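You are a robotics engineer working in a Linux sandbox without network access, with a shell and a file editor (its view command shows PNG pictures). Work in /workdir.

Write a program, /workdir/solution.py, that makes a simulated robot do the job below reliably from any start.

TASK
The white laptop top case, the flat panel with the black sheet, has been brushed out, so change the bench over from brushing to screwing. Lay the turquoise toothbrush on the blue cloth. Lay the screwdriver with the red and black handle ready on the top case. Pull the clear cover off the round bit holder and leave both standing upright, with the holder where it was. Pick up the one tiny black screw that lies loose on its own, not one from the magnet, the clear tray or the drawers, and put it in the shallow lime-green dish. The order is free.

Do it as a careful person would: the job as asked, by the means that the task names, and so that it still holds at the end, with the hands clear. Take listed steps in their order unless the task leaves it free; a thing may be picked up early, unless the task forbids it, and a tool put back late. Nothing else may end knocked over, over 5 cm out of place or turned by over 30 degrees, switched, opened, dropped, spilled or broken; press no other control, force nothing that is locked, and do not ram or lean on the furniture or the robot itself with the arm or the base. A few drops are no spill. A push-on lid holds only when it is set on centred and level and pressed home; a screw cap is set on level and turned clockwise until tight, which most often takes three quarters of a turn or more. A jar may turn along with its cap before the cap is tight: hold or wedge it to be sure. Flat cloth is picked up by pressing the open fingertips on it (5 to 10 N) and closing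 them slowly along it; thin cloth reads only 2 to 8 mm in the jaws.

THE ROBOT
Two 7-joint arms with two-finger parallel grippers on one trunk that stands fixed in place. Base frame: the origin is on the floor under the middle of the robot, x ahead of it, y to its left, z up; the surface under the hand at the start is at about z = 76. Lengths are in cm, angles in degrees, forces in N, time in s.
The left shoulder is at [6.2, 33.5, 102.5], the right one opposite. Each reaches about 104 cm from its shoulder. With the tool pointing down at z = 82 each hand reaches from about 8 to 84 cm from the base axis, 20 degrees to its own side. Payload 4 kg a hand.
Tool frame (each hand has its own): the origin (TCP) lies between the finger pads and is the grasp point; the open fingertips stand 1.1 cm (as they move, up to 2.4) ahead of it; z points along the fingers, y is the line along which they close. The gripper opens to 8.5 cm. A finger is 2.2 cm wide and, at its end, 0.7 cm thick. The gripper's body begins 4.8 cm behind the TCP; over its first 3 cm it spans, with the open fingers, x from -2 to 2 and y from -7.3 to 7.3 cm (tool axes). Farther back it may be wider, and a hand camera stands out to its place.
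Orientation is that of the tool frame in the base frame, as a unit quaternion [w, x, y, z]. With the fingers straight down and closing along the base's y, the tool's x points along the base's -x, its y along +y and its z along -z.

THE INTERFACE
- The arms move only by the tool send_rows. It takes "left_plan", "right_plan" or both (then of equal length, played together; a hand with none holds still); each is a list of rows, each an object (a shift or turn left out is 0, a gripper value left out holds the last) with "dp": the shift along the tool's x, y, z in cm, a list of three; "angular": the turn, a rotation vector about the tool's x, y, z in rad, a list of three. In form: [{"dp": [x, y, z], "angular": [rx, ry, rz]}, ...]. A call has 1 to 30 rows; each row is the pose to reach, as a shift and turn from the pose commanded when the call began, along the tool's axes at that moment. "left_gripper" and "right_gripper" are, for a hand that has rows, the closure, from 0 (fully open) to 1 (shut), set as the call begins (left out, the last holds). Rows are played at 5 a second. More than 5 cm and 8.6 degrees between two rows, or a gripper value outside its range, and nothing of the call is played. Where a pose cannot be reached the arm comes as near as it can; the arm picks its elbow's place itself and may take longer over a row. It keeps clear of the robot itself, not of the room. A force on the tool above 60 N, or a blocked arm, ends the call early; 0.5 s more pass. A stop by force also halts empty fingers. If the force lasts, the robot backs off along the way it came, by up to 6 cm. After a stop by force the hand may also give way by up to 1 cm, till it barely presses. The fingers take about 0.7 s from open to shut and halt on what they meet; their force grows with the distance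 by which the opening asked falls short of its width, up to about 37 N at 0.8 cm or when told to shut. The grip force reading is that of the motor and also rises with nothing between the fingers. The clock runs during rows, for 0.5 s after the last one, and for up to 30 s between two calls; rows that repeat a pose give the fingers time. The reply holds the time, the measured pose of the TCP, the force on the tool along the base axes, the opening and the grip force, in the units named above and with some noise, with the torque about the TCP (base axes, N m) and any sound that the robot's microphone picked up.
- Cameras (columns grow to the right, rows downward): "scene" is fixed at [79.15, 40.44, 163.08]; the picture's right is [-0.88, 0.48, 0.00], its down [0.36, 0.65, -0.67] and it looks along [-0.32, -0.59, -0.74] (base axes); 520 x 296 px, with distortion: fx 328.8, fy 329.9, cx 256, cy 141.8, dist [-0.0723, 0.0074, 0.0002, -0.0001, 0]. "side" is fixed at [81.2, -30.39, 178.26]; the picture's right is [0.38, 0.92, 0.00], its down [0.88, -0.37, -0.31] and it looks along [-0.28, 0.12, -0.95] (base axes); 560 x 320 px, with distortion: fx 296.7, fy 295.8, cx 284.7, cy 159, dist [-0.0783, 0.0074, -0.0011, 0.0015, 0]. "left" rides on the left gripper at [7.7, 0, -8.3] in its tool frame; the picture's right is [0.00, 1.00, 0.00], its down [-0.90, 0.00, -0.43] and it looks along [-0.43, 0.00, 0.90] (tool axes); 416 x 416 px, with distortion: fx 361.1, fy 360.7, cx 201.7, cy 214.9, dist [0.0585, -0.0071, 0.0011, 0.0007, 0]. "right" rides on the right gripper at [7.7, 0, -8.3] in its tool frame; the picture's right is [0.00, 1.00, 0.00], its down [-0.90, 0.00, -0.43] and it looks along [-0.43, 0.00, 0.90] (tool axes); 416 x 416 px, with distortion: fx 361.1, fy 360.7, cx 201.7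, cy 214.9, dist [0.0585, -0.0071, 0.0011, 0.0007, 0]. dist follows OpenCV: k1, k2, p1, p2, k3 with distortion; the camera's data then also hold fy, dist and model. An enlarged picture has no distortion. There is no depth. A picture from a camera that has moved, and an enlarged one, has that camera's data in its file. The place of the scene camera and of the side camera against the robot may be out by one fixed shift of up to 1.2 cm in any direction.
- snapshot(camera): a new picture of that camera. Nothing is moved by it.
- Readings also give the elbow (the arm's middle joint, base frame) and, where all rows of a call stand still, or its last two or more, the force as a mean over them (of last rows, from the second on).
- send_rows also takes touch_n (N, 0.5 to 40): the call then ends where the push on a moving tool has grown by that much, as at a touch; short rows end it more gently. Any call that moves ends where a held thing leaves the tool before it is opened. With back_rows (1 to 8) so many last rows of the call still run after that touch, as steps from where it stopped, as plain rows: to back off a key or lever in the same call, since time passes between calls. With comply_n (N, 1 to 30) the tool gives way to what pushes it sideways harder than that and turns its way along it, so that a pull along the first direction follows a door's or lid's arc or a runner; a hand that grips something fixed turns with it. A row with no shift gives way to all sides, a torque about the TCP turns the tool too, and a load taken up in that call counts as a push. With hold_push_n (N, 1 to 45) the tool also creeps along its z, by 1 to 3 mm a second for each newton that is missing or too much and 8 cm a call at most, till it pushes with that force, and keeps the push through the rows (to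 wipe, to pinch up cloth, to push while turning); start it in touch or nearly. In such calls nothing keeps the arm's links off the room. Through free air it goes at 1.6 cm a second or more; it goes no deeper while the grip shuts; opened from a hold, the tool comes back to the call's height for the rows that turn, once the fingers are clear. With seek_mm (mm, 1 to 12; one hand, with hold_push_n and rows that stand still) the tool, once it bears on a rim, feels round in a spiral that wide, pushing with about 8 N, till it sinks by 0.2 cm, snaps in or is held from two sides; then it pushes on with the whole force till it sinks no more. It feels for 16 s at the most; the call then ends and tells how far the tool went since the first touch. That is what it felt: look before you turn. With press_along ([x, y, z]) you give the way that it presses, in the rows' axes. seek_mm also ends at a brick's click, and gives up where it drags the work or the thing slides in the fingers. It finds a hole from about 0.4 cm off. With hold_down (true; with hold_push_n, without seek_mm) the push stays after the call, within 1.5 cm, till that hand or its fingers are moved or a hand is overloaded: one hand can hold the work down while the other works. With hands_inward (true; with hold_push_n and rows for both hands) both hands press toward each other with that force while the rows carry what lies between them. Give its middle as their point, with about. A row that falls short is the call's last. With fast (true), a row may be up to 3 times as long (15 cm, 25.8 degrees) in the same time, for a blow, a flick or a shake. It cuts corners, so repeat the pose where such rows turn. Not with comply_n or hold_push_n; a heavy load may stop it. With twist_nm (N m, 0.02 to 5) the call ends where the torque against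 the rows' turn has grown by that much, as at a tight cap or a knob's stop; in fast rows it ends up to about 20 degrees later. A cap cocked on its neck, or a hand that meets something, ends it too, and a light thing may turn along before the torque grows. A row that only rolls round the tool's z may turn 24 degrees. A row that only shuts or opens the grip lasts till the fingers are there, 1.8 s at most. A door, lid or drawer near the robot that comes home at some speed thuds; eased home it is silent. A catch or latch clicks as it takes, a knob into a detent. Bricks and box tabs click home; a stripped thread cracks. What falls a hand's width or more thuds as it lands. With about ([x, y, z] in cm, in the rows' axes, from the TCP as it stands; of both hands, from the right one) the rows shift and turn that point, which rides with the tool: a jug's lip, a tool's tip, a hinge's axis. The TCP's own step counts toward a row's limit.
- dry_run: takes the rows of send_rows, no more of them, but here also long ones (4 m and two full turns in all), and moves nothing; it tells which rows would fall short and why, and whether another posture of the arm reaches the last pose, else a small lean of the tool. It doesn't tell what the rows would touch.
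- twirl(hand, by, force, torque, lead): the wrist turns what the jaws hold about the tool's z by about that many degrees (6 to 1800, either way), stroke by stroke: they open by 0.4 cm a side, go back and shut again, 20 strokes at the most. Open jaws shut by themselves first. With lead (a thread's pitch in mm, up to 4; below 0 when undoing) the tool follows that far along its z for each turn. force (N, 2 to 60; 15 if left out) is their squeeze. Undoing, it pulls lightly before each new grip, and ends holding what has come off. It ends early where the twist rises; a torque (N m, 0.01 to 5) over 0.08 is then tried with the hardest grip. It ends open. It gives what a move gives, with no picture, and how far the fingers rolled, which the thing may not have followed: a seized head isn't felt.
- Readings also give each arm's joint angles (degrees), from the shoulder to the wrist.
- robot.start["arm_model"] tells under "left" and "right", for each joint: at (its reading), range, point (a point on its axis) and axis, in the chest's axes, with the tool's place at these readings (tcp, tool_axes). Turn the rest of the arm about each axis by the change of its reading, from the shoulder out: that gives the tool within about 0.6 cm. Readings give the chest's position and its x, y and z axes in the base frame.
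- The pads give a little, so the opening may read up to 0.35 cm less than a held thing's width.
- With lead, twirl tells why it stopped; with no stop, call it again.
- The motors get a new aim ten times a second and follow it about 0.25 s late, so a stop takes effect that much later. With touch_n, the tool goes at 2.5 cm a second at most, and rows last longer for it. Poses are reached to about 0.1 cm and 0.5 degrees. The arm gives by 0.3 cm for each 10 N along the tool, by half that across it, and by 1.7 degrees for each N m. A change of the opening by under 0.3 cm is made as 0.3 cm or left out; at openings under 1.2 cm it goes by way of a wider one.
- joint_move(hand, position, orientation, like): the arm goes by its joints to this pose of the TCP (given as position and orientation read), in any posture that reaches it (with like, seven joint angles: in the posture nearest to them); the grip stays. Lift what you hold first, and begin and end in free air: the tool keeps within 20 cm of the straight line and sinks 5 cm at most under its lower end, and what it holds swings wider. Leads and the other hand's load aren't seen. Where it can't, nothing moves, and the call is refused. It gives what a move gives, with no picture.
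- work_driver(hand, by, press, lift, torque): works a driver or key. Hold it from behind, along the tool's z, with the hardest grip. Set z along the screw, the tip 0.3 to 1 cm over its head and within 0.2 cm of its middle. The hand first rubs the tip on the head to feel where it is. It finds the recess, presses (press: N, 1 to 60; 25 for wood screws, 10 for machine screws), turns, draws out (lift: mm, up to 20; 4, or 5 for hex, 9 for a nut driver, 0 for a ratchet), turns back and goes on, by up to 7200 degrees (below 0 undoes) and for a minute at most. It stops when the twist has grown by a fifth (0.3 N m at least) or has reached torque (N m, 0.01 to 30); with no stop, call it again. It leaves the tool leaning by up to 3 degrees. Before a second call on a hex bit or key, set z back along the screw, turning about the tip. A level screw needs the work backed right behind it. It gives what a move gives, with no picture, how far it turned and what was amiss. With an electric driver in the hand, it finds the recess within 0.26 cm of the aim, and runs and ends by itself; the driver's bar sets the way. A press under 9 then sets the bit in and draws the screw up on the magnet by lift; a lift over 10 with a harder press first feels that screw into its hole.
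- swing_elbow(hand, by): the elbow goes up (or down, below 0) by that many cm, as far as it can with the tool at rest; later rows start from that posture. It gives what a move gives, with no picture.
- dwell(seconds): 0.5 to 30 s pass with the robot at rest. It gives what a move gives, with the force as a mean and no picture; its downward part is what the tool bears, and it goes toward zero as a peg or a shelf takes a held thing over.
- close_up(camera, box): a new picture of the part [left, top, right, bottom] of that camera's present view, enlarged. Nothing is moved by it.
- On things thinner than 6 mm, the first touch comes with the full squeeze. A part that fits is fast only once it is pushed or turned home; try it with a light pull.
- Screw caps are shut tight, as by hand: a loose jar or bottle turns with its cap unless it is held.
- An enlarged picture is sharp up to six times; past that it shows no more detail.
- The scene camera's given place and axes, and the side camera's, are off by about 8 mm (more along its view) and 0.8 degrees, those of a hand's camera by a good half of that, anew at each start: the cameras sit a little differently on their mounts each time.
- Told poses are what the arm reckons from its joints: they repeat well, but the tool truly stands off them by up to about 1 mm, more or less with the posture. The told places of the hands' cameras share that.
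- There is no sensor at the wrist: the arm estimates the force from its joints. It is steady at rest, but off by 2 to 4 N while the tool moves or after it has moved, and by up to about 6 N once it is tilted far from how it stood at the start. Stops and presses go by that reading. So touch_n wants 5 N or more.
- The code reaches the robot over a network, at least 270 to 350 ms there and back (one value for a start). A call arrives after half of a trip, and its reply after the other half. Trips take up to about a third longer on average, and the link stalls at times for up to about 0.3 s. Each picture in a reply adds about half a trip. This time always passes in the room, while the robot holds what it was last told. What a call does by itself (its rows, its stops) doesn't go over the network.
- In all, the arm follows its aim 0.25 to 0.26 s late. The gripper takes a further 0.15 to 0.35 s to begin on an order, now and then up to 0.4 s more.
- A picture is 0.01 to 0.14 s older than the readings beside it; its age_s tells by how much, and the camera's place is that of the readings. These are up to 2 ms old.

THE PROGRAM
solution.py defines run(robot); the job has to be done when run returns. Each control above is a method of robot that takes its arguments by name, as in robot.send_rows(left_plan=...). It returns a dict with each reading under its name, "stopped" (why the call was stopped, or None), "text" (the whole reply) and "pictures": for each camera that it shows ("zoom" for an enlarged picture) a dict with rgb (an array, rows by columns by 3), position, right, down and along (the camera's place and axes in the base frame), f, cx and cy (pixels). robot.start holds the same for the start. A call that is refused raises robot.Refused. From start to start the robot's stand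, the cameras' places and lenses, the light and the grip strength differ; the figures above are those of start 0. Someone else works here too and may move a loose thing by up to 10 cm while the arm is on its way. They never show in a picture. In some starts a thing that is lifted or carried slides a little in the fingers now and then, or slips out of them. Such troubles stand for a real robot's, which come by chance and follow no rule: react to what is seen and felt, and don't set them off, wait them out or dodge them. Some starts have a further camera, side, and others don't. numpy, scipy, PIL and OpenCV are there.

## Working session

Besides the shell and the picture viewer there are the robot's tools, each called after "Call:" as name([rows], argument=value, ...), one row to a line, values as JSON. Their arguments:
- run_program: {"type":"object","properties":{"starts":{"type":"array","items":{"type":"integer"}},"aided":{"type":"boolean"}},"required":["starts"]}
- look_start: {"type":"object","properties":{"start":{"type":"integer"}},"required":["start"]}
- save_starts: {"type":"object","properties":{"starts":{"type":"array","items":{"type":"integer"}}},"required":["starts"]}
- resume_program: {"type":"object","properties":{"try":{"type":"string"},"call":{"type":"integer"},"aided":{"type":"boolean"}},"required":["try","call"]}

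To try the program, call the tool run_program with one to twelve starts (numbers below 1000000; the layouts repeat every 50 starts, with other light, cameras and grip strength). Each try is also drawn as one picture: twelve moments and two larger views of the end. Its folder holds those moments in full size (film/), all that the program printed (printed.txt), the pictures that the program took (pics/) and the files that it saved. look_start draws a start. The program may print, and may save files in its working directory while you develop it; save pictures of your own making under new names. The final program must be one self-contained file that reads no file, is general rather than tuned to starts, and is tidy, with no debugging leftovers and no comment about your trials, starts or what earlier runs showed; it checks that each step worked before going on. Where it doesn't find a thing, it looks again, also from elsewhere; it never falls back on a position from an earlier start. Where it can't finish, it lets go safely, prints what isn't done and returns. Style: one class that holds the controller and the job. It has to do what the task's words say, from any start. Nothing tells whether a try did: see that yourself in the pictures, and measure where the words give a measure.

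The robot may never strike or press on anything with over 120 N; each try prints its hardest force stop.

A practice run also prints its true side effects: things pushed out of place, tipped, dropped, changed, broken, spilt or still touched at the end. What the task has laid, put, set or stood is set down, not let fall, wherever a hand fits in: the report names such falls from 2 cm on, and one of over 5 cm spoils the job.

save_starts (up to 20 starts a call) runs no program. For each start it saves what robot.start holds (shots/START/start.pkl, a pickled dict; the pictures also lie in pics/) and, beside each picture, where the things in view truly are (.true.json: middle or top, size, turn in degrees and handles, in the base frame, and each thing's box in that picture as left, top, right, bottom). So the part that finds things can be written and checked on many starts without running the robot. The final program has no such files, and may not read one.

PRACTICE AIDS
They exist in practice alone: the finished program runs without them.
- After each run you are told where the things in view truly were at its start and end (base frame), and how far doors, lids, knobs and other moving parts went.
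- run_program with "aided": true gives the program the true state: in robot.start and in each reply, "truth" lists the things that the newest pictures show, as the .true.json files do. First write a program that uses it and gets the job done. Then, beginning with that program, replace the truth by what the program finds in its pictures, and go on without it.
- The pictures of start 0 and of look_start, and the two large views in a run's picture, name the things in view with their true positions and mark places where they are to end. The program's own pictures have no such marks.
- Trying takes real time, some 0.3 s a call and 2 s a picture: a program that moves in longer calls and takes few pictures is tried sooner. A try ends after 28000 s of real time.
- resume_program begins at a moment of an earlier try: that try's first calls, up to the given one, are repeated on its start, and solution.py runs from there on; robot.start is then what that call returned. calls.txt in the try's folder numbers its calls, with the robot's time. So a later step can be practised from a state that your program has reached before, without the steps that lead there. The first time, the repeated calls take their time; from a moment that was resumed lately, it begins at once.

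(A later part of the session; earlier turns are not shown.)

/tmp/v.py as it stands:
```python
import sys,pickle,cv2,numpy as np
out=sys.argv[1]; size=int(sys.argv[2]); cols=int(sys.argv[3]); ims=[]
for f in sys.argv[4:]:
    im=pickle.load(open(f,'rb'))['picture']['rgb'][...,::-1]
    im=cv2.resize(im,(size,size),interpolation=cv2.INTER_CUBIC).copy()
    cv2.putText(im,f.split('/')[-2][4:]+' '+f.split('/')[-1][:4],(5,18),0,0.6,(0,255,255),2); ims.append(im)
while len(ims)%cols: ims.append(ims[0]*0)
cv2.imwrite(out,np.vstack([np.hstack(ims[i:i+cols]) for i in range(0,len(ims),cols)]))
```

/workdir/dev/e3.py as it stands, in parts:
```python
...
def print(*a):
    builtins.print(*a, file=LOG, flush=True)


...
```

Call:
run_program(starts=[19,21,22,24,25,26,27,28,29,30,31,32])

```text
start 19: the program ran to its end; ended at 412 s after 228 calls; force stops 0; side effects: none; picture: runs/014_start19/film.png
truly, at the start (base frame, cm): old toothbrush middle [76.0, -29.3, 77.3], turned 37.0 degrees; microfibre cloth middle [57.3, 3.8, 76.3], its own corners [[48.4, 12.0, 76.3], [49.1, -4.6, 76.3], [65.7, -4.2, 76.3], [65.1, 12.4, 76.3]], 100% lying open; red precision screwdriver middle [67.1, -12.0, 76.8], turned -90.0 degrees; laptop top case middle [88.3, -22.1, 76.8], turned -93.0 degrees; bit holder middle [51.0, -50.0, 78.3], turned -90.0 degrees; green parts dish middle [55.0, -32.0, 76.9], turned -90.0 degrees; clear bit cover middle [51.0, -50.0, 82.9], turned -90.0 degrees; touchpad bracket middle [74.8, -9.8, 76.2], turned -94.0 degrees; laptop fan middle [69.9, -54.8, 77.2], turned to -0.0 degrees (shut 0.0, open 360.0); opened laptop middle [71.7, -64.3, 76.9], turned -100.0 degrees; screw tray middle [81.3, 11.0, 77.6], turned -109.0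 degrees; vibration motor middle [83.6, 6.4, 76.7], turned -177.0 degrees; antistatic wrap middle [97.2, 3.1, 99.3], its own corners [[92.0, 12.0, 100.5], [88.3, -1.3, 96.1], [102.2, -3.1, 93.3], [105.8, 9.3, 99.5]], 70% lying open; hard drive middle [75.4, -58.2, 77.8], turned -78.0 degrees
truly, at the end (base frame, cm): old toothbrush middle [57.3, 3.9, 77.3], turned 45.0 degrees; microfibre cloth middle [57.3, 3.8, 76.3], its own corners [[48.4, 12.0, 76.3], [49.1, -4.6, 76.3], [65.7, -4.2, 76.3], [65.1, 12.4, 76.3]], 100% lying open; red precision screwdriver middle [88.6, -15.0, 77.5], turned -70.0 degrees; laptop top case middle [88.3, -22.1, 76.8], turned -93.0 degrees; bit holder middle [51.0, -50.0, 78.3], turned -90.0 degrees; green parts dish middle [55.0, -32.1, 76.9], turned -90.0 degrees; clear bit cover middle [43.6, -45.4, 80.1], turned -90.0 degrees; laptop fan middle [69.9, -54.8, 77.2], turned to -0.0 degrees (shut 0.0, open 360.0); opened laptop middle [71.7, -64.3, 76.9], turned -100.0 degrees; hard drive middle [75.4, -58.2, 77.8], turned -78.0 degrees
truly, parts that move: laptop fan turns from 0 (shut) to 360 (open) degrees: -0 at the start, -0 to -0 on the way, -0 at the end; top tower drawer slides from 0 (shut) to 95 (open) mm: 0 at the start, 0 to 0 on the way, 0 at the end; fourth tower drawer slides from 0 (shut) to 95 (open) mm: 0 at the start, 0 to 0 on the way, 0 at the end; regulator power button slides from 0 (shut) to 2 (open) mm: -0 at the start, -0 to -0 on the way, -0 at the end; second tower drawer slides from 0 (shut) to 95 (open) mm: 56 at the start, 56 to 56 on the way, 56 at the end; spray button slides from 0 (shut) to 2 (open) mm: -0 at the start, -0 to -0 on the way, -0 at the end; laptop lid turns from 0 (shut) to 130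 (open) degrees: 108.5 at the start, 108.5 to 108.5 on the way, 108.5 at the end
The bench is changed over.

start 21: the program ran to its end; ended at 378 s after 210 calls; force stops 0; side effects: none; picture: runs/014_start21/film.png
truly, at the start (base frame, cm): old toothbrush middle [71.0, -24.3, 77.3], turned 37.0 degrees; microfibre cloth middle [52.3, 8.8, 76.3], its own corners [[43.4, 17.0, 76.3], [44.1, 0.4, 76.3], [60.7, 0.8, 76.3], [60.1, 17.4, 76.3]], 100% lying open; red precision screwdriver middle [62.1, -7.0, 76.8], turned -90.0 degrees; laptop top case middle [83.3, -17.1, 76.8], turned -93.0 degrees; bit holder middle [46.0, -45.0, 78.3], turned -90.0 degrees; green parts dish middle [50.0, -27.0, 76.9], turned -90.0 degrees; clear bit cover middle [46.0, -45.0, 82.9], turned -90.0 degrees; touchpad bracket middle [69.8, -4.8, 76.2], turned -94.0 degrees; antistatic wrap middle [92.2, 8.2, 99.3], its own corners [[87.0, 17.1, 100.5], [83.3, 3.7, 96.1], [97.2, 1.9, 93.3], [100.8, 14.4, 99.5]], 70% lying open; top tower drawer middle [91.5, 11.5, 96.7], slid to 0.0 (shut 0.0, open 9.5); keyboard ribbon middle [76.8, -18.5, 77.2], its own corners [[71.8, -17.2, 76.5], [71.8, -19.6, 76.9], [81.8, -19.9, 77.0], [82.0, -17.5, 77.0]], 100% lying open; vibration motor middle [78.6, 11.4, 76.7], turned -177.0 degrees; screw tray middle [76.3, 16.0, 77.6], turned -109.0 degrees; laptop fan middle [64.9, -49.8, 77.2], turned to -0.0 degrees (shut 0.0, open 360.0); fourth tower drawer middle [91.5, 11.3, 92.0], slid to 0.0 (shut 0.0, open 9.5); steel fixing tab middle [79.9, 10.0, 76.5], turned -30.0 degrees
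truly, at the end (base frame, cm): old toothbrush middle [52.2, 8.9, 77.3], turned 46.0 degrees; microfibre cloth middle [52.3, 8.8, 76.3], its own corners [[43.4, 17.0, 76.3], [44.1, 0.4, 76.3], [60.7, 0.8, 76.3], [60.1, 17.4, 76.3]], 100% lying open; red precision screwdriver middle [83.5, -9.9, 77.5], turned -67.0 degrees; laptop top case middle [83.3, -17.1, 76.8], turned -93.0 degrees; bit holder middle [45.9, -44.9, 78.3], turned -90.0 degrees; green parts dish middle [50.0, -26.7, 76.9], turned -90.0 degrees; clear bit cover middle [38.7, -40.2, 80.1], turned -89.0 degrees; laptop fan middle [64.9, -49.8, 77.2], turned to -0.0 degrees (shut 0.0, open 360.0); opened laptop middle [66.7, -59.3, 76.9], turned -100.0 degrees; hard drive middle [70.4, -53.2, 77.8], turned -78.0 degrees; laptop lid middle [78.9, -61.5, 86.6], turned to 108.5 degrees (shut 0.0, open 130.0)
truly, parts that move: top tower drawer slides from 0 (shut) to 95 (open) mm: 0 at the start, 0 to 0 on the way, 0 at the end; laptop fan turns from 0 (shut) to 360 (open) degrees: -0 at the start, -0 to -0 on the way, -0 at the end; fourth tower drawer slides from 0 (shut) to 95 (open) mm: 0 at the start, 0 to 0 on the way, 0 at the end; laptop lid turns from 0 (shut) to 130 (open) degrees: 108.5 at the start, 108.5 to 108.5 on the way, 108.5 at the end; spray button slides from 0 (shut) to 2 (open) mm: -0 at the start, -0 to -0 on the way, -0 at the end; regulator power button slides from 0 (shut) to 2 (open) mm: -0 at the start, -0 to -0 on the way, -0 at the end; second tower drawer slides from 0 (shut) to 95 (open) mm: 56 at the start, 56 to 56 on the way, 56 at the end
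The bench is changed over.

start 22: the program ran to its end; ended at 386 s after 206 calls; force stops 0; side effects: none; picture: runs/014_start22/film.png
truly, at the start (base frame, cm): old toothbrush middle [81.0, -24.3, 77.3], turned 37.0 degrees; microfibre cloth middle [62.3, 8.8, 76.3], its own corners [[53.4, 17.0, 76.3], [54.1, 0.4, 76.3], [70.7, 0.8, 76.3], [70.1, 17.4, 76.3]], 100% lying open; red precision screwdriver middle [72.1, -7.0, 76.8], turned -90.0 degrees; laptop top case middle [93.3, -17.1, 76.8], turned -93.0 degrees; bit holder middle [56.0, -45.0, 78.3], turned -90.0 degrees; green parts dish middle [60.0, -27.0, 76.9], turned -90.0 degrees; clear bit cover middle [56.0, -45.0, 82.9], turned -90.0 degrees; touchpad bracket middle [79.8, -4.8, 76.2], turned -94.0 degrees
truly, at the end (base frame, cm): old toothbrush middle [62.0, 8.5, 77.3], turned 46.0 degrees; microfibre cloth middle [62.2, 8.7, 76.3], its own corners [[53.4, 16.9, 76.3], [54.0, 0.3, 76.3], [70.6, 0.7, 76.3], [70.0, 17.3, 76.3]], 100% lying open; red precision screwdriver middle [93.7, -10.0, 77.5], turned -69.0 degrees; laptop top case middle [93.3, -17.1, 76.8], turned -93.0 degrees; bit holder middle [56.1, -45.0, 78.3], turned -90.0 degrees; green parts dish middle [60.0, -26.9, 76.9], turned -90.0 degrees; clear bit cover middle [48.4, -41.0, 80.1], turned -90.0 degrees; laptop fan middle [74.9, -49.8, 77.2], turned to -0.0 degrees (shut 0.0, open 360.0); opened laptop middle [76.7, -59.3, 76.9], turned -100.0 degrees
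truly, parts that move: laptop fan turns from 0 (shut) to 360 (open) degrees: -0 at the start, -0 to -0 on the way, -0 at the end; top tower drawer slides from 0 (shut) to 95 (open) mm: 0 at the start, 0 to 0 on the way, 0 at the end; fourth tower drawer slides from 0 (shut) to 95 (open) mm: 0 at the start, 0 to 0 on the way, 0 at the end; second tower drawer slides from 0 (shut) to 95 (open) mm: 56 at the start, 56 to 56 on the way, 56 at the end; spray button slides from 0 (shut) to 2 (open) mm: -0 at the start, -0 to -0 on the way, -0 at the end; laptop lid turns from 0 (shut) to 130 (open) degrees: 108.5 at the start, 108.5 to 108.5 on the way, 108.5 at the end
The bench is changed over.

start 24: the program ran to its end; ended at 377 s after 210 calls; force stops 0; side effects: none; picture: runs/014_start24/film.png
truly, at the start (base frame, cm): old toothbrush middle [76.0, -29.3, 77.3], turned 37.0 degrees; microfibre cloth middle [57.3, 3.8, 76.3], its own corners [[48.4, 12.0, 76.3], [49.1, -4.6, 76.3], [65.7, -4.2, 76.3], [65.1, 12.4, 76.3]], 100% lying open; red precision screwdriver middle [67.1, -12.0, 76.8], turned -90.0 degrees; laptop top case middle [88.3, -22.1, 76.8], turned -93.0 degrees; bit holder middle [51.0, -50.0, 78.3], turned -90.0 degrees; green parts dish middle [55.0, -32.0, 76.9], turned -90.0 degrees; clear bit cover middle [51.0, -50.0, 82.9], turned -90.0 degrees; laptop fan middle [69.9, -54.8, 77.2], turned to -0.0 degrees (shut 0.0, open 360.0); opened laptop middle [71.7, -64.3, 76.9], turned -100.0 degrees; hard drive middle [75.4, -58.2, 77.8], turned -78.0 degrees
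truly, at the end (base frame, cm): old toothbrush middle [57.4, 3.8, 77.3], turned 48.0 degrees; microfibre cloth middle [57.3, 3.8, 76.3], its own corners [[48.4, 12.0, 76.3], [49.0, -4.6, 76.3], [65.7, -4.2, 76.3], [65.1, 12.4, 76.3]], 100% lying open; red precision screwdriver middle [88.9, -15.1, 77.5], turned -70.0 degrees; laptop top case middle [88.3, -22.1, 76.8], turned -93.0 degrees; bit holder middle [51.2, -50.1, 78.3], turned -91.0 degrees; green parts dish middle [55.0, -32.1, 76.9], turned -90.0 degrees; clear bit cover middle [43.7, -45.6, 80.1], turned -91.0 degrees; laptop fan middle [69.9, -54.8, 77.2], turned to -0.0 degrees (shut 0.0, open 360.0); opened laptop middle [71.7, -64.3, 76.9], turned -100.0 degrees; hard drive middle [75.4, -58.2, 77.8], turned -78.0 degrees
truly, parts that move: laptop fan turns from 0 (shut) to 360 (open) degrees: -0 at the start, -0 to -0 on the way, -0 at the end; top tower drawer slides from 0 (shut) to 95 (open) mm: 0 at the start, 0 to 0 on the way, 0 at the end; fourth tower drawer slides from 0 (shut) to 95 (open) mm: 0 at the start, 0 to 0 on the way, 0 at the end; second tower drawer slides from 0 (shut) to 95 (open) mm: 56 at the start, 56 to 56 on the way, 56 at the end; spray button slides from 0 (shut) to 2 (open) mm: -0 at the start, -0 to -0 on the way, -0 at the end; laptop lid turns from 0 (shut) to 130 (open) degrees: 108.5 at the start, 108.5 to 108.5 on the way, 108.5 at the end
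The bench is changed over.

start 25: the program ran to its end; ended at 370 s after 207 calls; force stops 0; side effects: none; picture: runs/014_start25/film.png
truly, at the start (base frame, cm): old toothbrush middle [76.0, -19.3, 77.3], turned 37.0 degrees; microfibre cloth middle [57.3, 13.8, 76.3], its own corners [[48.4, 22.0, 76.3], [49.1, 5.4, 76.3], [65.7, 5.8, 76.3], [65.1, 22.4, 76.3]], 100% lying open; red precision screwdriver middle [67.1, -2.0, 76.8], turned -90.0 degrees; laptop top case middle [88.3, -12.1, 76.8], turned -93.0 degrees; bit holder middle [51.0, -40.0, 78.3], turned -90.0 degrees; green parts dish middle [55.0, -22.0, 76.9], turned -90.0 degrees; clear bit cover middle [51.0, -40.0, 82.9], turned -90.0 degrees; laptop fan middle [69.9, -44.8, 77.2], turned to -0.0 degrees (shut 0.0, open 360.0); opened laptop middle [71.7, -54.3, 76.9], turned -100.0 degrees; hard drive middle [75.4, -48.2, 77.8], turned -78.0 degrees
truly, at the end (base frame, cm): old toothbrush middle [57.3, 13.6, 77.3], turned 45.0 degrees; microfibre cloth middle [57.3, 13.8, 76.3], its own corners [[48.4, 22.0, 76.3], [49.0, 5.4, 76.3], [65.7, 5.8, 76.3], [65.1, 22.4, 76.3]], 100% lying open; red precision screwdriver middle [88.6, -5.2, 77.5], turned -71.0 degrees; laptop top case middle [88.3, -12.1, 76.8], turned -93.0 degrees; bit holder middle [51.1, -40.0, 78.3], turned -90.0 degrees; green parts dish middle [55.0, -22.1, 76.9], turned -90.0 degrees; clear bit cover middle [43.4, -36.0, 80.1], turned -90.0 degrees; laptop fan middle [69.9, -44.8, 77.2], turned to -0.0 degrees (shut 0.0, open 360.0); opened laptop middle [71.7, -54.3, 76.9], turned -100.0 degrees; hard drive middle [75.4, -48.2, 77.8], turned -78.0 degrees
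truly, parts that move: laptop fan turns from 0 (shut) to 360 (open) degrees: -0 at the start, -0 to -0 on the way, -0 at the end; laptop lid turns from 0 (shut) to 130 (open) degrees: 108.5 at the start, 108.5 to 108.5 on the way, 108.5 at the end; spray button slides from 0 (shut) to 2 (open) mm: -0 at the start, -0 to -0 on the way, -0 at the end; top tower drawer slides from 0 (shut) to 95 (open) mm: 0 at the start, 0 to 0 on the way, 0 at the end; fourth tower drawer slides from 0 (shut) to 95 (open) mm: 0 at the start, 0 to 0 on the way, 0 at the end; second tower drawer slides from 0 (shut) to 95 (open) mm: 56 at the start, 56 to 56 on the way, 56 at the end
The bench is changed over.

start 26: the program ran to its end; ended at 382 s after 206 calls; force stops 0; side effects: none; picture: runs/014_start26/film.png
truly, at the start (base frame, cm): old toothbrush middle [71.0, -24.3, 77.3], turned 37.0 degrees; microfibre cloth middle [52.3, 8.8, 76.3], its own corners [[43.4, 17.0, 76.3], [44.1, 0.4, 76.3], [60.7, 0.8, 76.3], [60.1, 17.4, 76.3]], 100% lying open; red precision screwdriver middle [62.1, -7.0, 76.8], turned -90.0 degrees; laptop top case middle [83.3, -17.1, 76.8], turned -93.0 degrees; bit holder middle [46.0, -45.0, 78.3], turned -90.0 degrees; green parts dish middle [50.0, -27.0, 76.9], turned -90.0 degrees; clear bit cover middle [46.0, -45.0, 82.9], turned -90.0 degrees; touchpad bracket middle [69.8, -4.8, 76.2], turned -94.0 degrees; antistatic wrap middle [92.2, 8.2, 99.3], its own corners [[87.0, 17.1, 100.5], [83.3, 3.7, 96.1], [97.2, 1.9, 93.3], [100.8, 14.4, 99.5]], 70% lying open; top tower drawer middle [91.5, 11.5, 96.7], slid to 0.0 (shut 0.0, open 9.5); keyboard ribbon middle [76.8, -18.5, 77.2], its own corners [[71.8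, -17.2, 76.5], [71.8, -19.6, 76.9], [81.8, -19.9, 77.0], [82.0, -17.5, 77.0]], 100% lying open; vibration motor middle [78.6, 11.4, 76.7], turned -177.0 degrees; screw tray middle [76.3, 16.0, 77.6], turned -109.0 degrees; steel fixing tab middle [79.9, 10.0, 76.5], turned -30.0 degrees; fourth tower drawer middle [91.5, 11.3, 92.0], slid to 0.0 (shut 0.0, open 9.5); memory module middle [89.0, 12.0, 86.8], turned -93.0 degrees
truly, at the end (base frame, cm): old toothbrush middle [52.4, 8.6, 77.3], turned 45.0 degrees; microfibre cloth middle [52.3, 8.8, 76.3], its own corners [[43.4, 17.0, 76.3], [44.0, 0.4, 76.3], [60.7, 0.8, 76.3], [60.1, 17.4, 76.3]], 100% lying open; red precision screwdriver middle [83.7, -10.0, 77.5], turned -68.0 degrees; laptop top case middle [83.3, -17.1, 76.8], turned -93.0 degrees; bit holder middle [46.1, -45.1, 78.3], turned -91.0 degrees; green parts dish middle [50.0, -26.8, 76.9], turned -90.0 degrees; clear bit cover middle [38.5, -40.1, 80.1], turned -93.0 degrees; laptop fan middle [64.9, -49.8, 77.2], turned to -0.0 degrees (shut 0.0, open 360.0); opened laptop middle [66.7, -59.3, 76.9], turned -100.0 degrees; hard drive middle [70.4, -53.2, 77.8], turned -78.0 degrees; laptop lid middle [78.9, -61.5, 86.6], turned to 108.5 degrees (shut 0.0, open 130.0)
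truly, parts that move: top tower drawer slides from 0 (shut) to 95 (open) mm: 0 at the start, 0 to 0 on the way, 0 at the end; fourth tower drawer slides from 0 (shut) to 95 (open) mm: 0 at the start, 0 to 0 on the way, 0 at the end; laptop fan turns from 0 (shut) to 360 (open) degrees: -0 at the start, -0 to -0 on the way, -0 at the end; laptop lid turns from 0 (shut) to 130 (open) degrees: 108.5 at the start, 108.5 to 108.5 on the way, 108.5 at the end; spray button slides from 0 (shut) to 2 (open) mm: -0 at the start, -0 to -0 on the way, -0 at the end; second tower drawer slides from 0 (shut) to 95 (open) mm: 56 at the start, 56 to 56 on the way, 56 at the end; tape roll turns from 0 (shut) to 360 (open) degrees: -0 at the start, -0 to -0 on the way, -0 at the end
The bench is changed over.

start 27: the program ran to its end; ended at 376 s after 205 calls; force stops 0; side effects: none; picture: runs/014_start27/film.png
truly, at the start (base frame, cm): old toothbrush middle [81.0, -24.3, 77.3], turned 37.0 degrees; microfibre cloth middle [62.3, 8.8, 76.3], its own corners [[53.4, 17.0, 76.3], [54.1, 0.4, 76.3], [70.7, 0.8, 76.3], [70.1, 17.4, 76.3]], 100% lying open; red precision screwdriver middle [72.1, -7.0, 76.8], turned -90.0 degrees; laptop top case middle [93.3, -17.1, 76.8], turned -93.0 degrees; bit holder middle [56.0, -45.0, 78.3], turned -90.0 degrees; green parts dish middle [60.0, -27.0, 76.9], turned -90.0 degrees; clear bit cover middle [56.0, -45.0, 82.9], turned -90.0 degrees
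truly, at the end (base frame, cm): old toothbrush middle [62.4, 8.9, 77.3], turned 45.0 degrees; microfibre cloth middle [62.3, 8.8, 76.3], its own corners [[53.4, 17.0, 76.3], [54.0, 0.4, 76.3], [70.7, 0.8, 76.3], [70.1, 17.4, 76.3]], 100% lying open; red precision screwdriver middle [93.7, -10.0, 77.5], turned -70.0 degrees; laptop top case middle [93.3, -17.1, 76.8], turned -93.0 degrees; bit holder middle [56.0, -45.0, 78.3], turned -90.0 degrees; green parts dish middle [60.0, -26.9, 76.9], turned -90.0 degrees; clear bit cover middle [48.0, -40.8, 80.1], turned -88.0 degrees; laptop fan middle [74.9, -49.8, 77.2], turned to -0.0 degrees (shut 0.0, open 360.0)
truly, parts that move: laptop fan turns from 0 (shut) to 360 (open) degrees: -0 at the start, -0 to -0 on the way, -0 at the end; top tower drawer slides from 0 (shut) to 95 (open) mm: 0 at the start, 0 to 0 on the way, 0 at the end; fourth tower drawer slides from 0 (shut) to 95 (open) mm: 0 at the start, 0 to 0 on the way, 0 at the end; second tower drawer slides from 0 (shut) to 95 (open) mm: 56 at the start, 56 to 56 on the way, 56 at the end; spray button slides from 0 (shut) to 2 (open) mm: -0 at the start, -0 to -0 on the way, -0 at the end; bottom tower drawer slides from 0 (shut) to 95 (open) mm: 0 at the start, 0 to 0 on the way, 0 at the end; laptop lid turns from 0 (shut) to 130 (open) degrees: 108.5 at the start, 108.5 to 108.5 on the way, 108.5 at the end
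The bench is changed over.

start 28: the program ran to its end; ended at 373 s after 206 calls; force stops 0; side effects: none; picture: runs/014_start28/film.png
truly, at the start (base frame, cm): old toothbrush middle [76.0, -24.3, 77.3], turned 37.0 degrees; microfibre cloth middle [57.3, 8.8, 76.3], its own corners [[48.4, 17.0, 76.3], [49.1, 0.4, 76.3], [65.7, 0.8, 76.3], [65.1, 17.4, 76.3]], 100% lying open; red precision screwdriver middle [67.1, -7.0, 76.8], turned -90.0 degrees; laptop top case middle [88.3, -17.1, 76.8], turned -93.0 degrees; bit holder middle [51.0, -45.0, 78.3], turned -90.0 degrees; green parts dish middle [55.0, -27.0, 76.9], turned -90.0 degrees; clear bit cover middle [51.0, -45.0, 82.9], turned -90.0 degrees; driver bit middle [52.0, -44.0, 80.9], turned -90.0 degrees; touchpad bracket middle [74.8, -4.8, 76.2], turned -94.0 degrees; laptop fan middle [69.9, -49.8, 77.2], turned to -0.0 degrees (shut 0.0, open 360.0)
truly, at the end (base frame, cm): old toothbrush middle [57.6, 8.7, 77.3], turned 45.0 degrees; microfibre cloth middle [57.2, 8.7, 76.3], its own corners [[48.4, 17.0, 76.3], [48.9, 0.4, 76.3], [65.5, 0.7, 76.3], [65.0, 17.3, 76.3]], 100% lying open; red precision screwdriver middle [88.5, -10.1, 77.5], turned -68.0 degrees; laptop top case middle [88.3, -17.1, 76.8], turned -93.0 degrees; bit holder middle [51.0, -45.0, 78.3], turned -90.0 degrees; green parts dish middle [55.0, -27.3, 76.9], turned -90.0 degrees; clear bit cover middle [43.3, -40.8, 80.1], turned -90.0 degrees; laptop fan middle [69.9, -49.8, 77.2], turned to -0.0 degrees (shut 0.0, open 360.0); opened laptop middle [71.7, -59.3, 76.9], turned -100.0 degrees; hard drive middle [75.4, -53.2, 77.8], turned -78.0 degrees
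truly, parts that move: laptop fan turns from 0 (shut) to 360 (open) degrees: -0 at the start, -0 to -0 on the way, -0 at the end; laptop lid turns from 0 (shut) to 130 (open) degrees: 108.5 at the start, 108.5 to 108.5 on the way, 108.5 at the end; spray button slides from 0 (shut) to 2 (open) mm: -0 at the start, -0 to -0 on the way, -0 at the end; top tower drawer slides from 0 (shut) to 95 (open) mm: 0 at the start, 0 to 0 on the way, 0 at the end; second tower drawer slides from 0 (shut) to 95 (open) mm: 56 at the start, 56 to 56 on the way, 56 at the end; fourth tower drawer slides from 0 (shut) to 95 (open) mm: 0 at the start, 0 to 0 on the way, 0 at the end
The bench is changed over.

start 29: the program ran to its end; ended at 370 s after 207 calls; force stops 0; side effects: none; picture: runs/014_start29/film.png
truly, at the start (base frame, cm): old toothbrush middle [76.0, -19.3, 77.3], turned 37.0 degrees; microfibre cloth middle [57.3, 13.8, 76.3], its own corners [[48.4, 22.0, 76.3], [49.1, 5.4, 76.3], [65.7, 5.8, 76.3], [65.1, 22.4, 76.3]], 100% lying open; red precision screwdriver middle [67.1, -2.0, 76.8], turned -90.0 degrees; laptop top case middle [88.3, -12.1, 76.8], turned -93.0 degrees; bit holder middle [51.0, -40.0, 78.3], turned -90.0 degrees; green parts dish middle [55.0, -22.0, 76.9], turned -90.0 degrees; clear bit cover middle [51.0, -40.0, 82.9], turned -90.0 degrees; laptop fan middle [69.9, -44.8, 77.2], turned to -0.0 degrees (shut 0.0, open 360.0); hard drive middle [75.4, -48.2, 77.8], turned -78.0 degrees; opened laptop middle [71.7, -54.3, 76.9], turned -100.0 degrees
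truly, at the end (base frame, cm): old toothbrush middle [57.3, 13.8, 77.3], turned 45.0 degrees; microfibre cloth middle [57.3, 13.8, 76.3], its own corners [[48.4, 22.0, 76.3], [49.0, 5.4, 76.3], [65.7, 5.8, 76.3], [65.1, 22.4, 76.3]], 100% lying open; red precision screwdriver middle [88.6, -4.9, 77.5], turned -67.0 degrees; laptop top case middle [88.3, -12.1, 76.8], turned -93.0 degrees; bit holder middle [51.0, -40.0, 78.3], turned -89.0 degrees; green parts dish middle [55.0, -22.2, 76.9], turned -90.0 degrees; clear bit cover middle [43.3, -35.6, 80.1], turned -89.0 degrees; laptop fan middle [69.9, -44.8, 77.2], turned to -0.0 degrees (shut 0.0, open 360.0); opened laptop middle [71.7, -54.3, 76.9], turned -100.0 degrees; hard drive middle [75.4, -48.2, 77.8], turned -78.0 degrees
truly, parts that move: laptop fan turns from 0 (shut) to 360 (open) degrees: -0 at the start, -0 to -0 on the way, -0 at the end; laptop lid turns from 0 (shut) to 130 (open) degrees: 108.5 at the start, 108.5 to 108.5 on the way, 108.5 at the end; spray button slides from 0 (shut) to 2 (open) mm: -0 at the start, -0 to -0 on the way, -0 at the end; top tower drawer slides from 0 (shut) to 95 (open) mm: 0 at the start, 0 to 0 on the way, 0 at the end; regulator power button slides from 0 (shut) to 2 (open) mm: -0 at the start, -0 to -0 on the way, -0 at the end; fourth tower drawer slides from 0 (shut) to 95 (open) mm: 0 at the start, 0 to 0 on the way, 0 at the end; second tower drawer slides from 0 (shut) to 95 (open) mm: 56 at the start, 56 to 56 on the way, 56 at the end; bottom tower drawer slides from 0 (shut) to 95 (open) mm: 0 at the start, 0 to 0 on the way, 0 at the end
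The bench is changed over.

start 30: the program ran to its end; ended at 414 s after 227 calls; force stops 0; side effects: none; picture: runs/014_start30/film.png
truly, at the start (base frame, cm): old toothbrush middle [71.0, -24.3, 77.3], turned 37.0 degrees; microfibre cloth middle [52.3, 8.8, 76.3], its own corners [[43.4, 17.0, 76.3], [44.1, 0.4, 76.3], [60.7, 0.8, 76.3], [60.1, 17.4, 76.3]], 100% lying open; red precision screwdriver middle [62.1, -7.0, 76.8], turned -90.0 degrees; laptop top case middle [83.3, -17.1, 76.8], turned -93.0 degrees; bit holder middle [46.0, -45.0, 78.3], turned -90.0 degrees; green parts dish middle [50.0, -27.0, 76.9], turned -90.0 degrees; clear bit cover middle [46.0, -45.0, 82.9], turned -90.0 degrees; touchpad bracket middle [69.8, -4.8, 76.2], turned -94.0 degrees; antistatic wrap middle [92.2, 8.1, 99.3], its own corners [[87.0, 17.0, 100.5], [83.3, 3.7, 96.1], [97.2, 1.9, 93.3], [100.8, 14.3, 99.5]], 70% lying open; top tower drawer middle [91.5, 11.5, 96.7], slid to 0.0 (shut 0.0, open 9.5); screw tray middle [76.3, 16.0, 77.6], turned -109.0 degrees; vibration motor middle [78.6, 11.4, 76.7], turned -177.0 degrees; fourth tower drawer middle [91.5, 11.3, 92.0], slid to 0.0 (shut 0.0, open 9.5); memory module middle [91.5, 12.0, 91.5], turned -85.0 degrees; memory module middle [89.0, 12.0, 86.8], turned -93.0 degrees; steel fixing tab middle [79.9, 10.0, 76.5], turned -30.0 degrees
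truly, at the end (base frame, cm): old toothbrush middle [52.0, 8.6, 77.3], turned 45.0 degrees; microfibre cloth middle [52.3, 8.7, 76.3], its own corners [[43.4, 17.0, 76.3], [44.0, 0.3, 76.3], [60.7, 0.8, 76.3], [60.1, 17.4, 76.3]], 100% lying open; red precision screwdriver middle [83.9, -9.9, 77.4], turned -68.0 degrees; laptop top case middle [83.3, -17.1, 76.8], turned -93.0 degrees; bit holder middle [46.0, -44.9, 78.3], turned -90.0 degrees; green parts dish middle [50.0, -27.1, 76.9], turned -90.0 degrees; driver bit middle [46.7, -44.0, 80.9], turned -86.0 degrees; clear bit cover middle [38.3, -40.2, 80.1], turned -93.0 degrees; laptop fan middle [64.9, -49.8, 77.2], turned to -0.0 degrees (shut 0.0, open 360.0); opened laptop middle [66.7, -59.3, 76.9], turned -100.0 degrees; hard drive middle [70.4, -53.2, 77.8], turned -78.0 degrees; laptop lid middle [78.9, -61.5, 86.6], turned to 108.5 degrees (shut 0.0, open 130.0)
truly, parts that move: top tower drawer slides from 0 (shut) to 95 (open) mm: 0 at the start, 0 to 0 on the way, 0 at the end; fourth tower drawer slides from 0 (shut) to 95 (open) mm: 0 at the start, 0 to 0 on the way, 0 at the end; laptop fan turns from 0 (shut) to 360 (open) degrees: -0 at the start, -0 to -0 on the way, -0 at the end; laptop lid turns from 0 (shut) to 130 (open) degrees: 108.5 at the start, 108.5 to 108.5 on the way, 108.5 at the end; spray button slides from 0 (shut) to 2 (open) mm: -0 at the start, -0 to -0 on the way, -0 at the end; regulator power button slides from 0 (shut) to 2 (open) mm: -0 at the start, -0 to -0 on the way, -0 at the end; second tower drawer slides from 0 (shut) to 95 (open) mm: 56 at the start, 56 to 56 on the way, 56 at the end
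The bench is changed over.

start 31: the program ran to its end; ended at 365 s after 206 calls; force stops 0; side effects: none; picture: runs/014_start31/film.png
truly, at the start (base frame, cm): old toothbrush middle [81.0, -24.3, 77.3], turned 37.0 degrees; microfibre cloth middle [62.3, 8.8, 76.3], its own corners [[53.4, 17.0, 76.3], [54.1, 0.4, 76.3], [70.7, 0.8, 76.3], [70.1, 17.4, 76.3]], 100% lying open; red precision screwdriver middle [72.1, -7.0, 76.8], turned -90.0 degrees; laptop top case middle [93.3, -17.1, 76.8], turned -93.0 degrees; bit holder middle [56.0, -45.0, 78.3], turned -90.0 degrees; green parts dish middle [60.0, -27.0, 76.9], turned -90.0 degrees; clear bit cover middle [56.0, -45.0, 82.9], turned -90.0 degrees; touchpad bracket middle [79.8, -4.8, 76.2], turned -94.0 degrees
truly, at the end (base frame, cm): old toothbrush middle [62.4, 8.9, 77.3], turned 44.0 degrees; microfibre cloth middle [62.3, 8.8, 76.3], its own corners [[53.4, 17.0, 76.3], [54.0, 0.4, 76.3], [70.6, 0.8, 76.3], [70.1, 17.4, 76.3]], 100% lying open; red precision screwdriver middle [93.4, -9.7, 77.5], turned -66.0 degrees; laptop top case middle [93.3, -17.1, 76.8], turned -93.0 degrees; bit holder middle [55.9, -45.0, 78.3], turned -89.0 degrees; green parts dish middle [60.0, -27.2, 76.9], turned -90.0 degrees; clear bit cover middle [48.3, -41.0, 80.1], turned -89.0 degrees; laptop fan middle [74.9, -49.8, 77.2], turned to -0.0 degrees (shut 0.0, open 360.0)
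truly, parts that move: laptop fan turns from 0 (shut) to 360 (open) degrees: -0 at the start, -0 to -0 on the way, -0 at the end; top tower drawer slides from 0 (shut) to 95 (open) mm: 0 at the start, 0 to 0 on the way, 0 at the end; fourth tower drawer slides from 0 (shut) to 95 (open) mm: 0 at the start, 0 to 0 on the way, 0 at the end; second tower drawer slides from 0 (shut) to 95 (open) mm: 56 at the start, 56 to 56 on the way, 56 at the end; spray button slides from 0 (shut) to 2 (open) mm: -0 at the start, -0 to -0 on the way, -0 at the end; laptop lid turns from 0 (shut) to 130 (open) degrees: 108.5 at the start, 108.5 to 108.5 on the way, 108.5 at the end
The bench is changed over.

start 32: the program ran to its end; ended at 382 s after 209 calls; force stops 0; side effects: none; picture: runs/014_start32/film.png
truly, at the start (base frame, cm): old toothbrush middle [76.0, -24.3, 77.3], turned 37.0 degrees; microfibre cloth middle [57.3, 8.8, 76.3], its own corners [[48.4, 17.0, 76.3], [49.1, 0.4, 76.3], [65.7, 0.8, 76.3], [65.1, 17.4, 76.3]], 100% lying open; red precision screwdriver middle [67.1, -7.0, 76.8], turned -90.0 degrees; laptop top case middle [88.3, -17.1, 76.8], turned -93.0 degrees; bit holder middle [51.0, -45.0, 78.3], turned -90.0 degrees; green parts dish middle [55.0, -27.0, 76.9], turned -90.0 degrees; clear bit cover middle [51.0, -45.0, 82.9], turned -90.0 degrees
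truly, at the end (base frame, cm): old toothbrush middle [57.6, 8.9, 77.3], turned 45.0 degrees; microfibre cloth middle [57.2, 8.7, 76.3], its own corners [[48.4, 16.9, 76.3], [48.8, 0.4, 76.3], [65.5, 0.7, 76.3], [65.0, 17.3, 76.3]], 100% lying open; red precision screwdriver middle [88.5, -10.2, 77.5], turned -69.0 degrees; laptop top case middle [88.3, -17.1, 76.8], turned -93.0 degrees; bit holder middle [51.0, -45.0, 78.3], turned -90.0 degrees; green parts dish middle [55.0, -27.1, 76.9], turned -90.0 degrees; clear bit cover middle [43.4, -40.7, 80.1], turned -91.0 degrees; laptop fan middle [69.9, -49.8, 77.2], turned to -0.0 degrees (shut 0.0, open 360.0); opened laptop middle [71.7, -59.3, 76.9], turned -100.0 degrees; hard drive middle [75.4, -53.2, 77.8], turned -78.0 degrees
truly, parts that move: laptop fan turns from 0 (shut) to 360 (open) degrees: -0 at the start, -0 to -0 on the way, -0 at the end; laptop lid turns from 0 (shut) to 130 (open) degrees: 108.5 at the start, 108.5 to 108.5 on the way, 108.5 at the end; spray button slides from 0 (shut) to 2 (open) mm: -0 at the start, -0 to -0 on the way, -0 at the end; top tower drawer slides from 0 (shut) to 95 (open) mm: 0 at the start, 0 to 0 on the way, 0 at the end; regulator power button slides from 0 (shut) to 2 (open) mm: -0 at the start, -0 to -0 on the way, -0 at the end; fourth tower drawer slides from 0 (shut) to 95 (open) mm: 0 at the start, 0 to 0 on the way, 0 at the end; second tower drawer slides from 0 (shut) to 95 (open) mm: 56 at the start, 56 to 56 on the way, 56 at the end
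The bench is changed over.
```

```bash
cd /workdir && cp dev/main.py dev/main_014.py; cat > dev/sumup.py <<'EOF'
import sys,glob,re
for d in sorted(glob.glob(f'/workdir/runs/{sys.argv[1]}_*')):
    L=open(d+'/log.txt').read().split('\n'); o=[]
    for l in L:
        m=re.match(r'#\d+ (\w+) (.*?) +-> (.*)',l)
        if l.startswith('RAISE') or 'HEARD' in l: o.append(l.strip()[:90])
        if not m: continue
        n,a,r=m.groups(); r=r.strip()
        if n in('take','carry','bed_in_place','hold_holder') and r!='True': o.append(l.split()[0]+n+a[:12]+' FAIL')
        if n=='move' and not r.startswith('None') and 'as was asked' not in r: o.append(l.split()[0]+r[:70])
        if n=='confirm' and r=='None' and 'cover' not in a: o.append(l.split()[0]+'no'+a[:10])
    f=lambda k:[float(x) for l in L for x in re.findall(k,l)]
    mn=lambda v:(min(v) if v else None)
    print(d[-12:],'z',f(r'calibrate.*\] ([\d.]+) \[')[:1],'fits',[mn(f(r'fit_shape \(view '+n+r'.*-> .* ([\d.]+) [\d.]+\) $')) for n in('top','screwd','cloth','tooth','dish')],'C3',[x for x in f(r'C3.* ([\d.]+)\) $') if x>.5][:4],'sp',re.findall(r'\(([\d.]+) \[[^\]]*\] ([\d.]+)\)','\n'.join(l for l in L if 'dark_specks' in l))[:3].__repr__().replace("'",'').replace(' ',''),*o)
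EOF
python3 dev/sumup.py 014
cat > /tmp/scr.sh <<'EOF'
fs=""; for d in /workdir/runs/$1_*; do n=$(grep -E "^#[0-9]+ locate \(screw\)" $d/log.txt | tail -1 | sed -E 's/^#([0-9]+).*/\1/'); fs="$fs $(ls $d/v$(printf %03d $n)_*)"; done; python3 /tmp/v.py /tmp/a.png 200 6 $fs
EOF
bash /tmp/scr.sh 014
```

```text
/014_start19 z [75.97] fits [0.82, 0.93, 0.87, 0.94, 1.0] C3 [0.95, 0.96, 0.67, 1.0] sp [(0.65,0.47),(0.62,0.49),(0.73,0.45)] #69stopped in row 4 (right hand): the held thing left the tool; the comma #69take(toothbrush  FAIL HEARD pop
/014_start21 z [75.91] fits [0.8, 0.83, 0.88, 0.93, 1.0] C3 [0.91, 0.9, 0.79, 0.85] sp [(0.63,0.48),(0.62,0.48),(0.72,0.44)] HEARD pop
/014_start22 z [75.93] fits [0.79, 0.73, 0.88, 0.93, 1.0] C3 [0.9, 0.88, 0.73, 0.99] sp [(0.61,0.49),(0.61,0.50),(0.69,0.45)] HEARD pop
/014_start24 z [75.77] fits [0.81, 0.87, 0.87, 0.95, 0.99] C3 [0.69, 0.71, 0.68, 1.0] sp [(0.64,0.48),(0.62,0.47),(0.73,0.45)] HEARD pop
/014_start25 z [75.95] fits [0.84, 0.85, 0.87, 0.93, 0.99] C3 [0.96, 0.97, 0.71, 0.91] sp [(0.62,0.48),(0.61,0.54),(0.73,0.45)] HEARD pop
/014_start26 z [75.93] fits [0.78, 0.88, 0.87, 0.93, 1.0] C3 [0.88, 0.9, 0.73, 0.81] sp [(0.66,0.49),(0.62,0.50),(0.72,0.46)] HEARD pop
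/014_start27 z [75.98] fits [0.6, 0.88, 0.87, 0.94, 0.99] C3 [0.9, 0.86, 0.66, 1.0] sp [(0.63,0.47),(0.63,0.48),(0.71,0.45)] HEARD pop
/014_start28 z [75.98] fits [0.77, 0.83, 0.88, 0.94, 1.0] C3 [0.88, 0.88, 0.64, 0.92] sp [(0.63,0.48),(0.62,0.52),(0.72,0.45)] HEARD pop
/014_start29 z [75.97] fits [0.82, 0.92, 0.87, 0.94, 1.0] C3 [0.86, 0.84, 0.62, 0.92] sp [(0.65,0.48),(0.61,0.50),(0.73,0.44)] HEARD pop
/014_start30 z [75.88] fits [0.78, 0.84, 0.87, 0.93, 1.0] C3 [0.85, 0.87, 0.57, 0.81] sp [(0.62,0.48),(0.62,0.50),(0.70,0.45)] #68stopped in row 4 (right hand): the held thing left the tool; the comma #68take(toothbrush  FAIL HEARD pop
/014_start31 z [75.98] fits [0.76, 0.92, 0.87, 0.94, 1.0] C3 [0.98, 0.98, 0.73, 0.98] sp [(0.64,0.48),(0.63,0.49),(0.71,0.46)] HEARD pop
/014_start32 z [75.98] fits [0.84, 0.81, 0.87, 0.93, 1.0] C3 [0.95, 0.94, 0.75, 0.89] sp [(0.59,0.49),(0.56,0.49),(0.70,0.47)] HEARD pop
```

View /tmp/a.png

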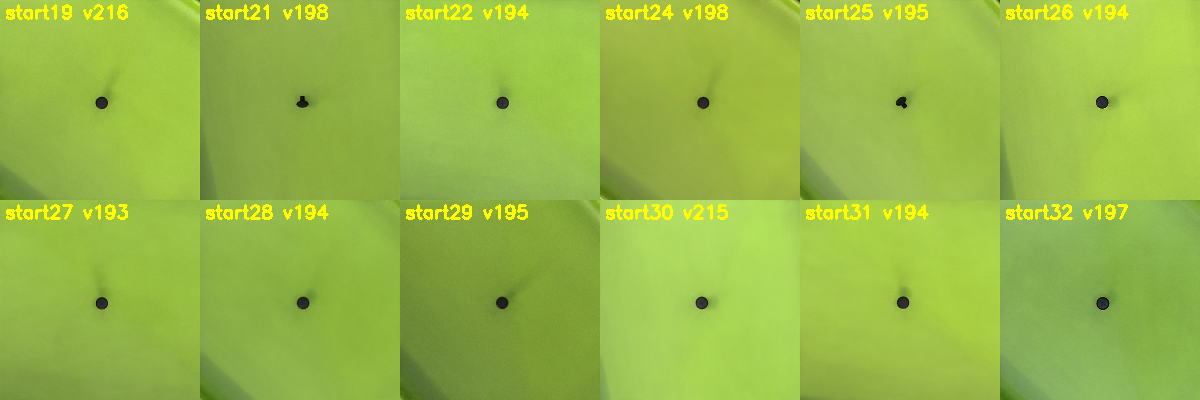

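View /workdir/runs/014_start30/film.png

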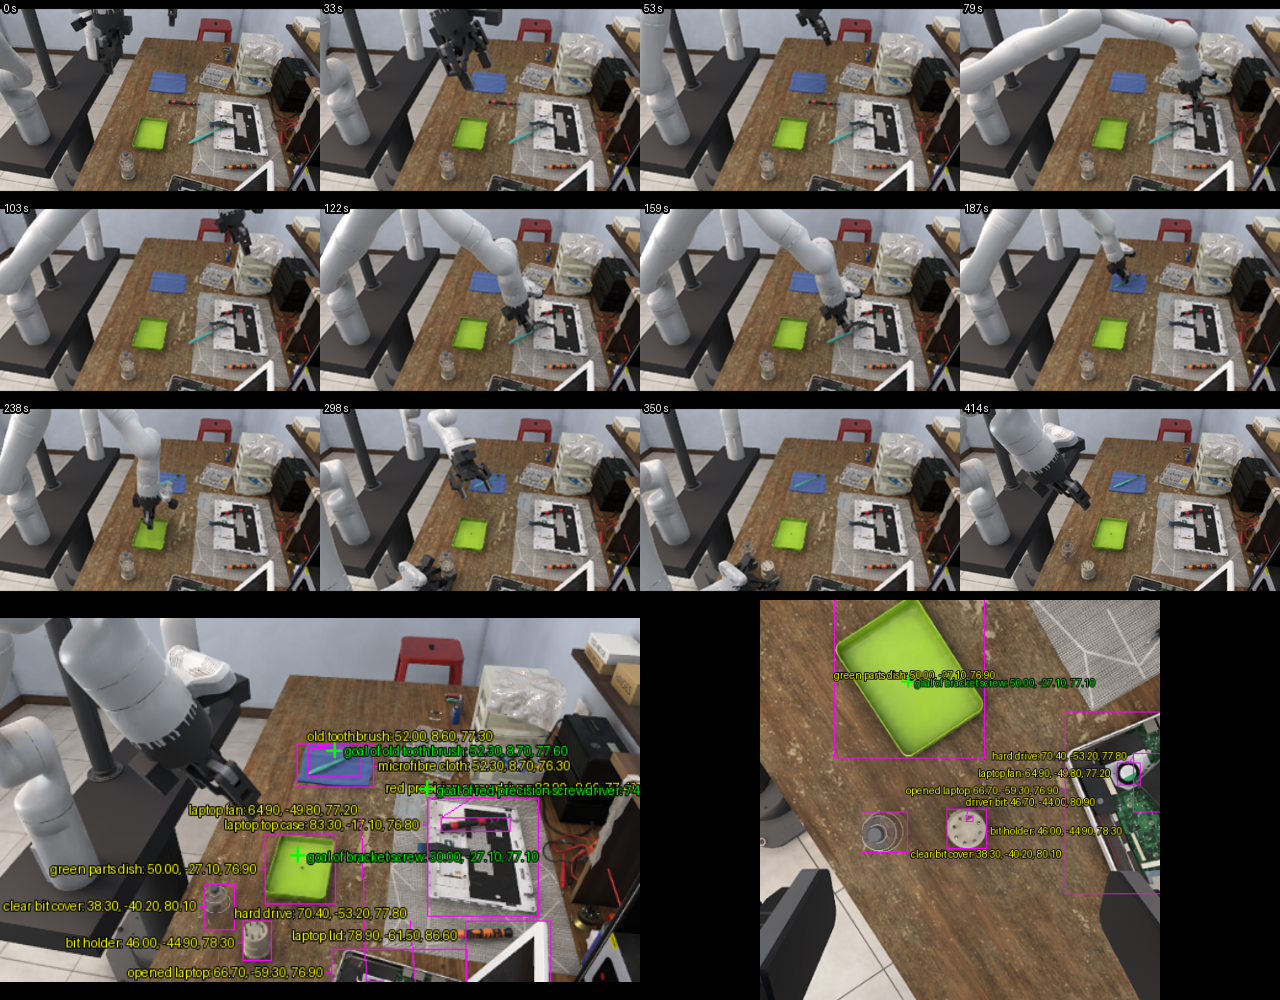

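```bash
cd /workdir && python3 -c "
import cv2
a=cv2.imread('start0/pics/000_scene.png'); b=cv2.imread('start0/pics/000_side.png'); print(a.shape,b.shape)
cv2.imwrite('/tmp/a.png',cv2.resize(b,None,fx=2.2,fy=2.2,interpolation=cv2.INTER_CUBIC))"; grep -il goal -r shots/1 start0 | head; grep -E "top case" runs/014_start27/log.txt | cut -c1-160; grep -E "^#(6[4-9]|70) " runs/014_start30/log.txt | cut -c1-250
```

```text
(296, 520, 3) (320, 560, 3)
#17 candidates (top case (view view view))  -> ([ 93.11 -16.95  76.78] [ 31.68 -55.29  76.78]) 
#20 candidates (top case (view))  -> ([ 93.1  -17.03  76.78]) 
#20 fit_shape (view top case [ 93.1  -17.03  76.78] 3)  -> ([ 93.1  -17.03  76.78] -3 0.87 0.99) 
#20 confirm (top case view [ 93.1  -17.03  76.78])  -> ([ 93.1  -17.03  76.78] -3) 
#20 locate (top case)  -> [ 93.1  -17.03  76.78] 
#24 lies_on (screwdriver top case)  -> False 
#24 choose_tilt (screwdriver top case 1.50)  -> (40 0) 
#37 fit_shape (view top case [ 93.1  -17.03  76.78] 0.60 (-3))  -> ([ 93.1  -17.21  76.78] -2 0.60 0.09) 
#37 fit_shape (view top case [ 93.1  -17.03  76.78] 6 (-3))  -> ([ 93.1  -17.21  76.78] -2 0.60 0.09) 
#37 bed_in_place (top case)  -> True 
#41 transfer (screwdriver top case 1.50)  -> None 
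#47 candidates (top case (view))  -> ([ 93.13 -17.08  76.78]) 
#47 fit_shape (view top case [ 93.13 -17.08  76.78] 3)  -> ([ 93.13 -17.08  76.78] -3 0.85 0.99) 
#47 confirm (top case view [ 93.13 -17.08  76.78])  -> ([ 93.13 -17.08  76.78] -3) 
#47 locate (top case)  -> [ 93.13 -17.08  76.78] 
#51 lies_on (screwdriver top case)  -> True 
#51 deliver (screwdriver top case)  -> False 
#175 candidates (top case (view))  -> ([ 93.19 -17.12  76.78]) 
#175 fit_shape (view top case [ 93.19 -17.12  76.78] 3)  -> ([ 93.19 -17.12  76.78] -3 0.85 0.99) 
#175 confirm (top case view [ 93.19 -17.12  76.78])  -> ([ 93.19 -17.12  76.78] -3) 
#175 locate (top case)  -> [ 93.19 -17.12  76.78] 
#179 lies_on (screwdriver top case)  -> True 
#179 deliver (screwdriver top case)  -> True 
#64 move (right [ 68.74 -26.06  80.14]) {'step': 0.5, 'touch_n': 6} -> None at [ 68.77 -26.01  80.18] F [-0.9, 1.1, -1.1] w 3.65 j [ -8  49 -15  85   0  30  35] t 125.4
#65 move (right [ 68.74 -26.06  77.54]) {'step': 0.1, 'touch_n': 5} -> stopped in row 22 (right hand): the force on the tool changed by as much as was asked; the at [ 68.81 -26.04  78.47] F [-1.6, 2.3, 0.6] w 3.67 j [ -8  51 -15  85   0  28  36] t 13
#66 move (right [ 68.81 -26.04  78.77]) {'step': 1.0} -> None at [ 68.72 -26.05  78.7 ] F [-1.4, 1.0, -1.3] w 3.65 j [ -8  50 -15  86   0  28  35] t 131.8
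#67 grip (right 0)  -> None at [ 68.73 -26.04  78.7 ] F [-1.5, 0.9, -1.3] w 1.43 j [ -8  50 -15  85   0  28  35] t 133.8
#68 move (right [ 68.73 -26.04  81.9 ]) {'step': 1.0} -> stopped in row 4 (right hand): the held thing left the tool; the commanded pose is now the at [ 68.69 -26.04  81.97] F [-0.1, 1.7, -1.0] w 0.0 j [ -8  47 -15  84   0  32  35] t 135.7
#68 take (toothbrush 2.20 20 0)  -> False 
#68 transfer (toothbrush cloth 2.20)  -> None 
#69 move (right [ 68.69 -26.04  90.88]) {'step': 2.5} -> None at [ 68.71 -26.09  90.87] F [-1.2, 2.5, -0.2] w 0.0 j [ -8  40 -16  79   0  44  34] t 137.4
#70 move (right [ 65.67 -26.37 107.1 ] (6.17 25 0) 3.50)  -> None at [ 65.61 -26.32 107.16] F [-1.9, 0.7, -0.7] w 0.0 j [ 4 22 -3 79  2 54 -2] t 139.3
```

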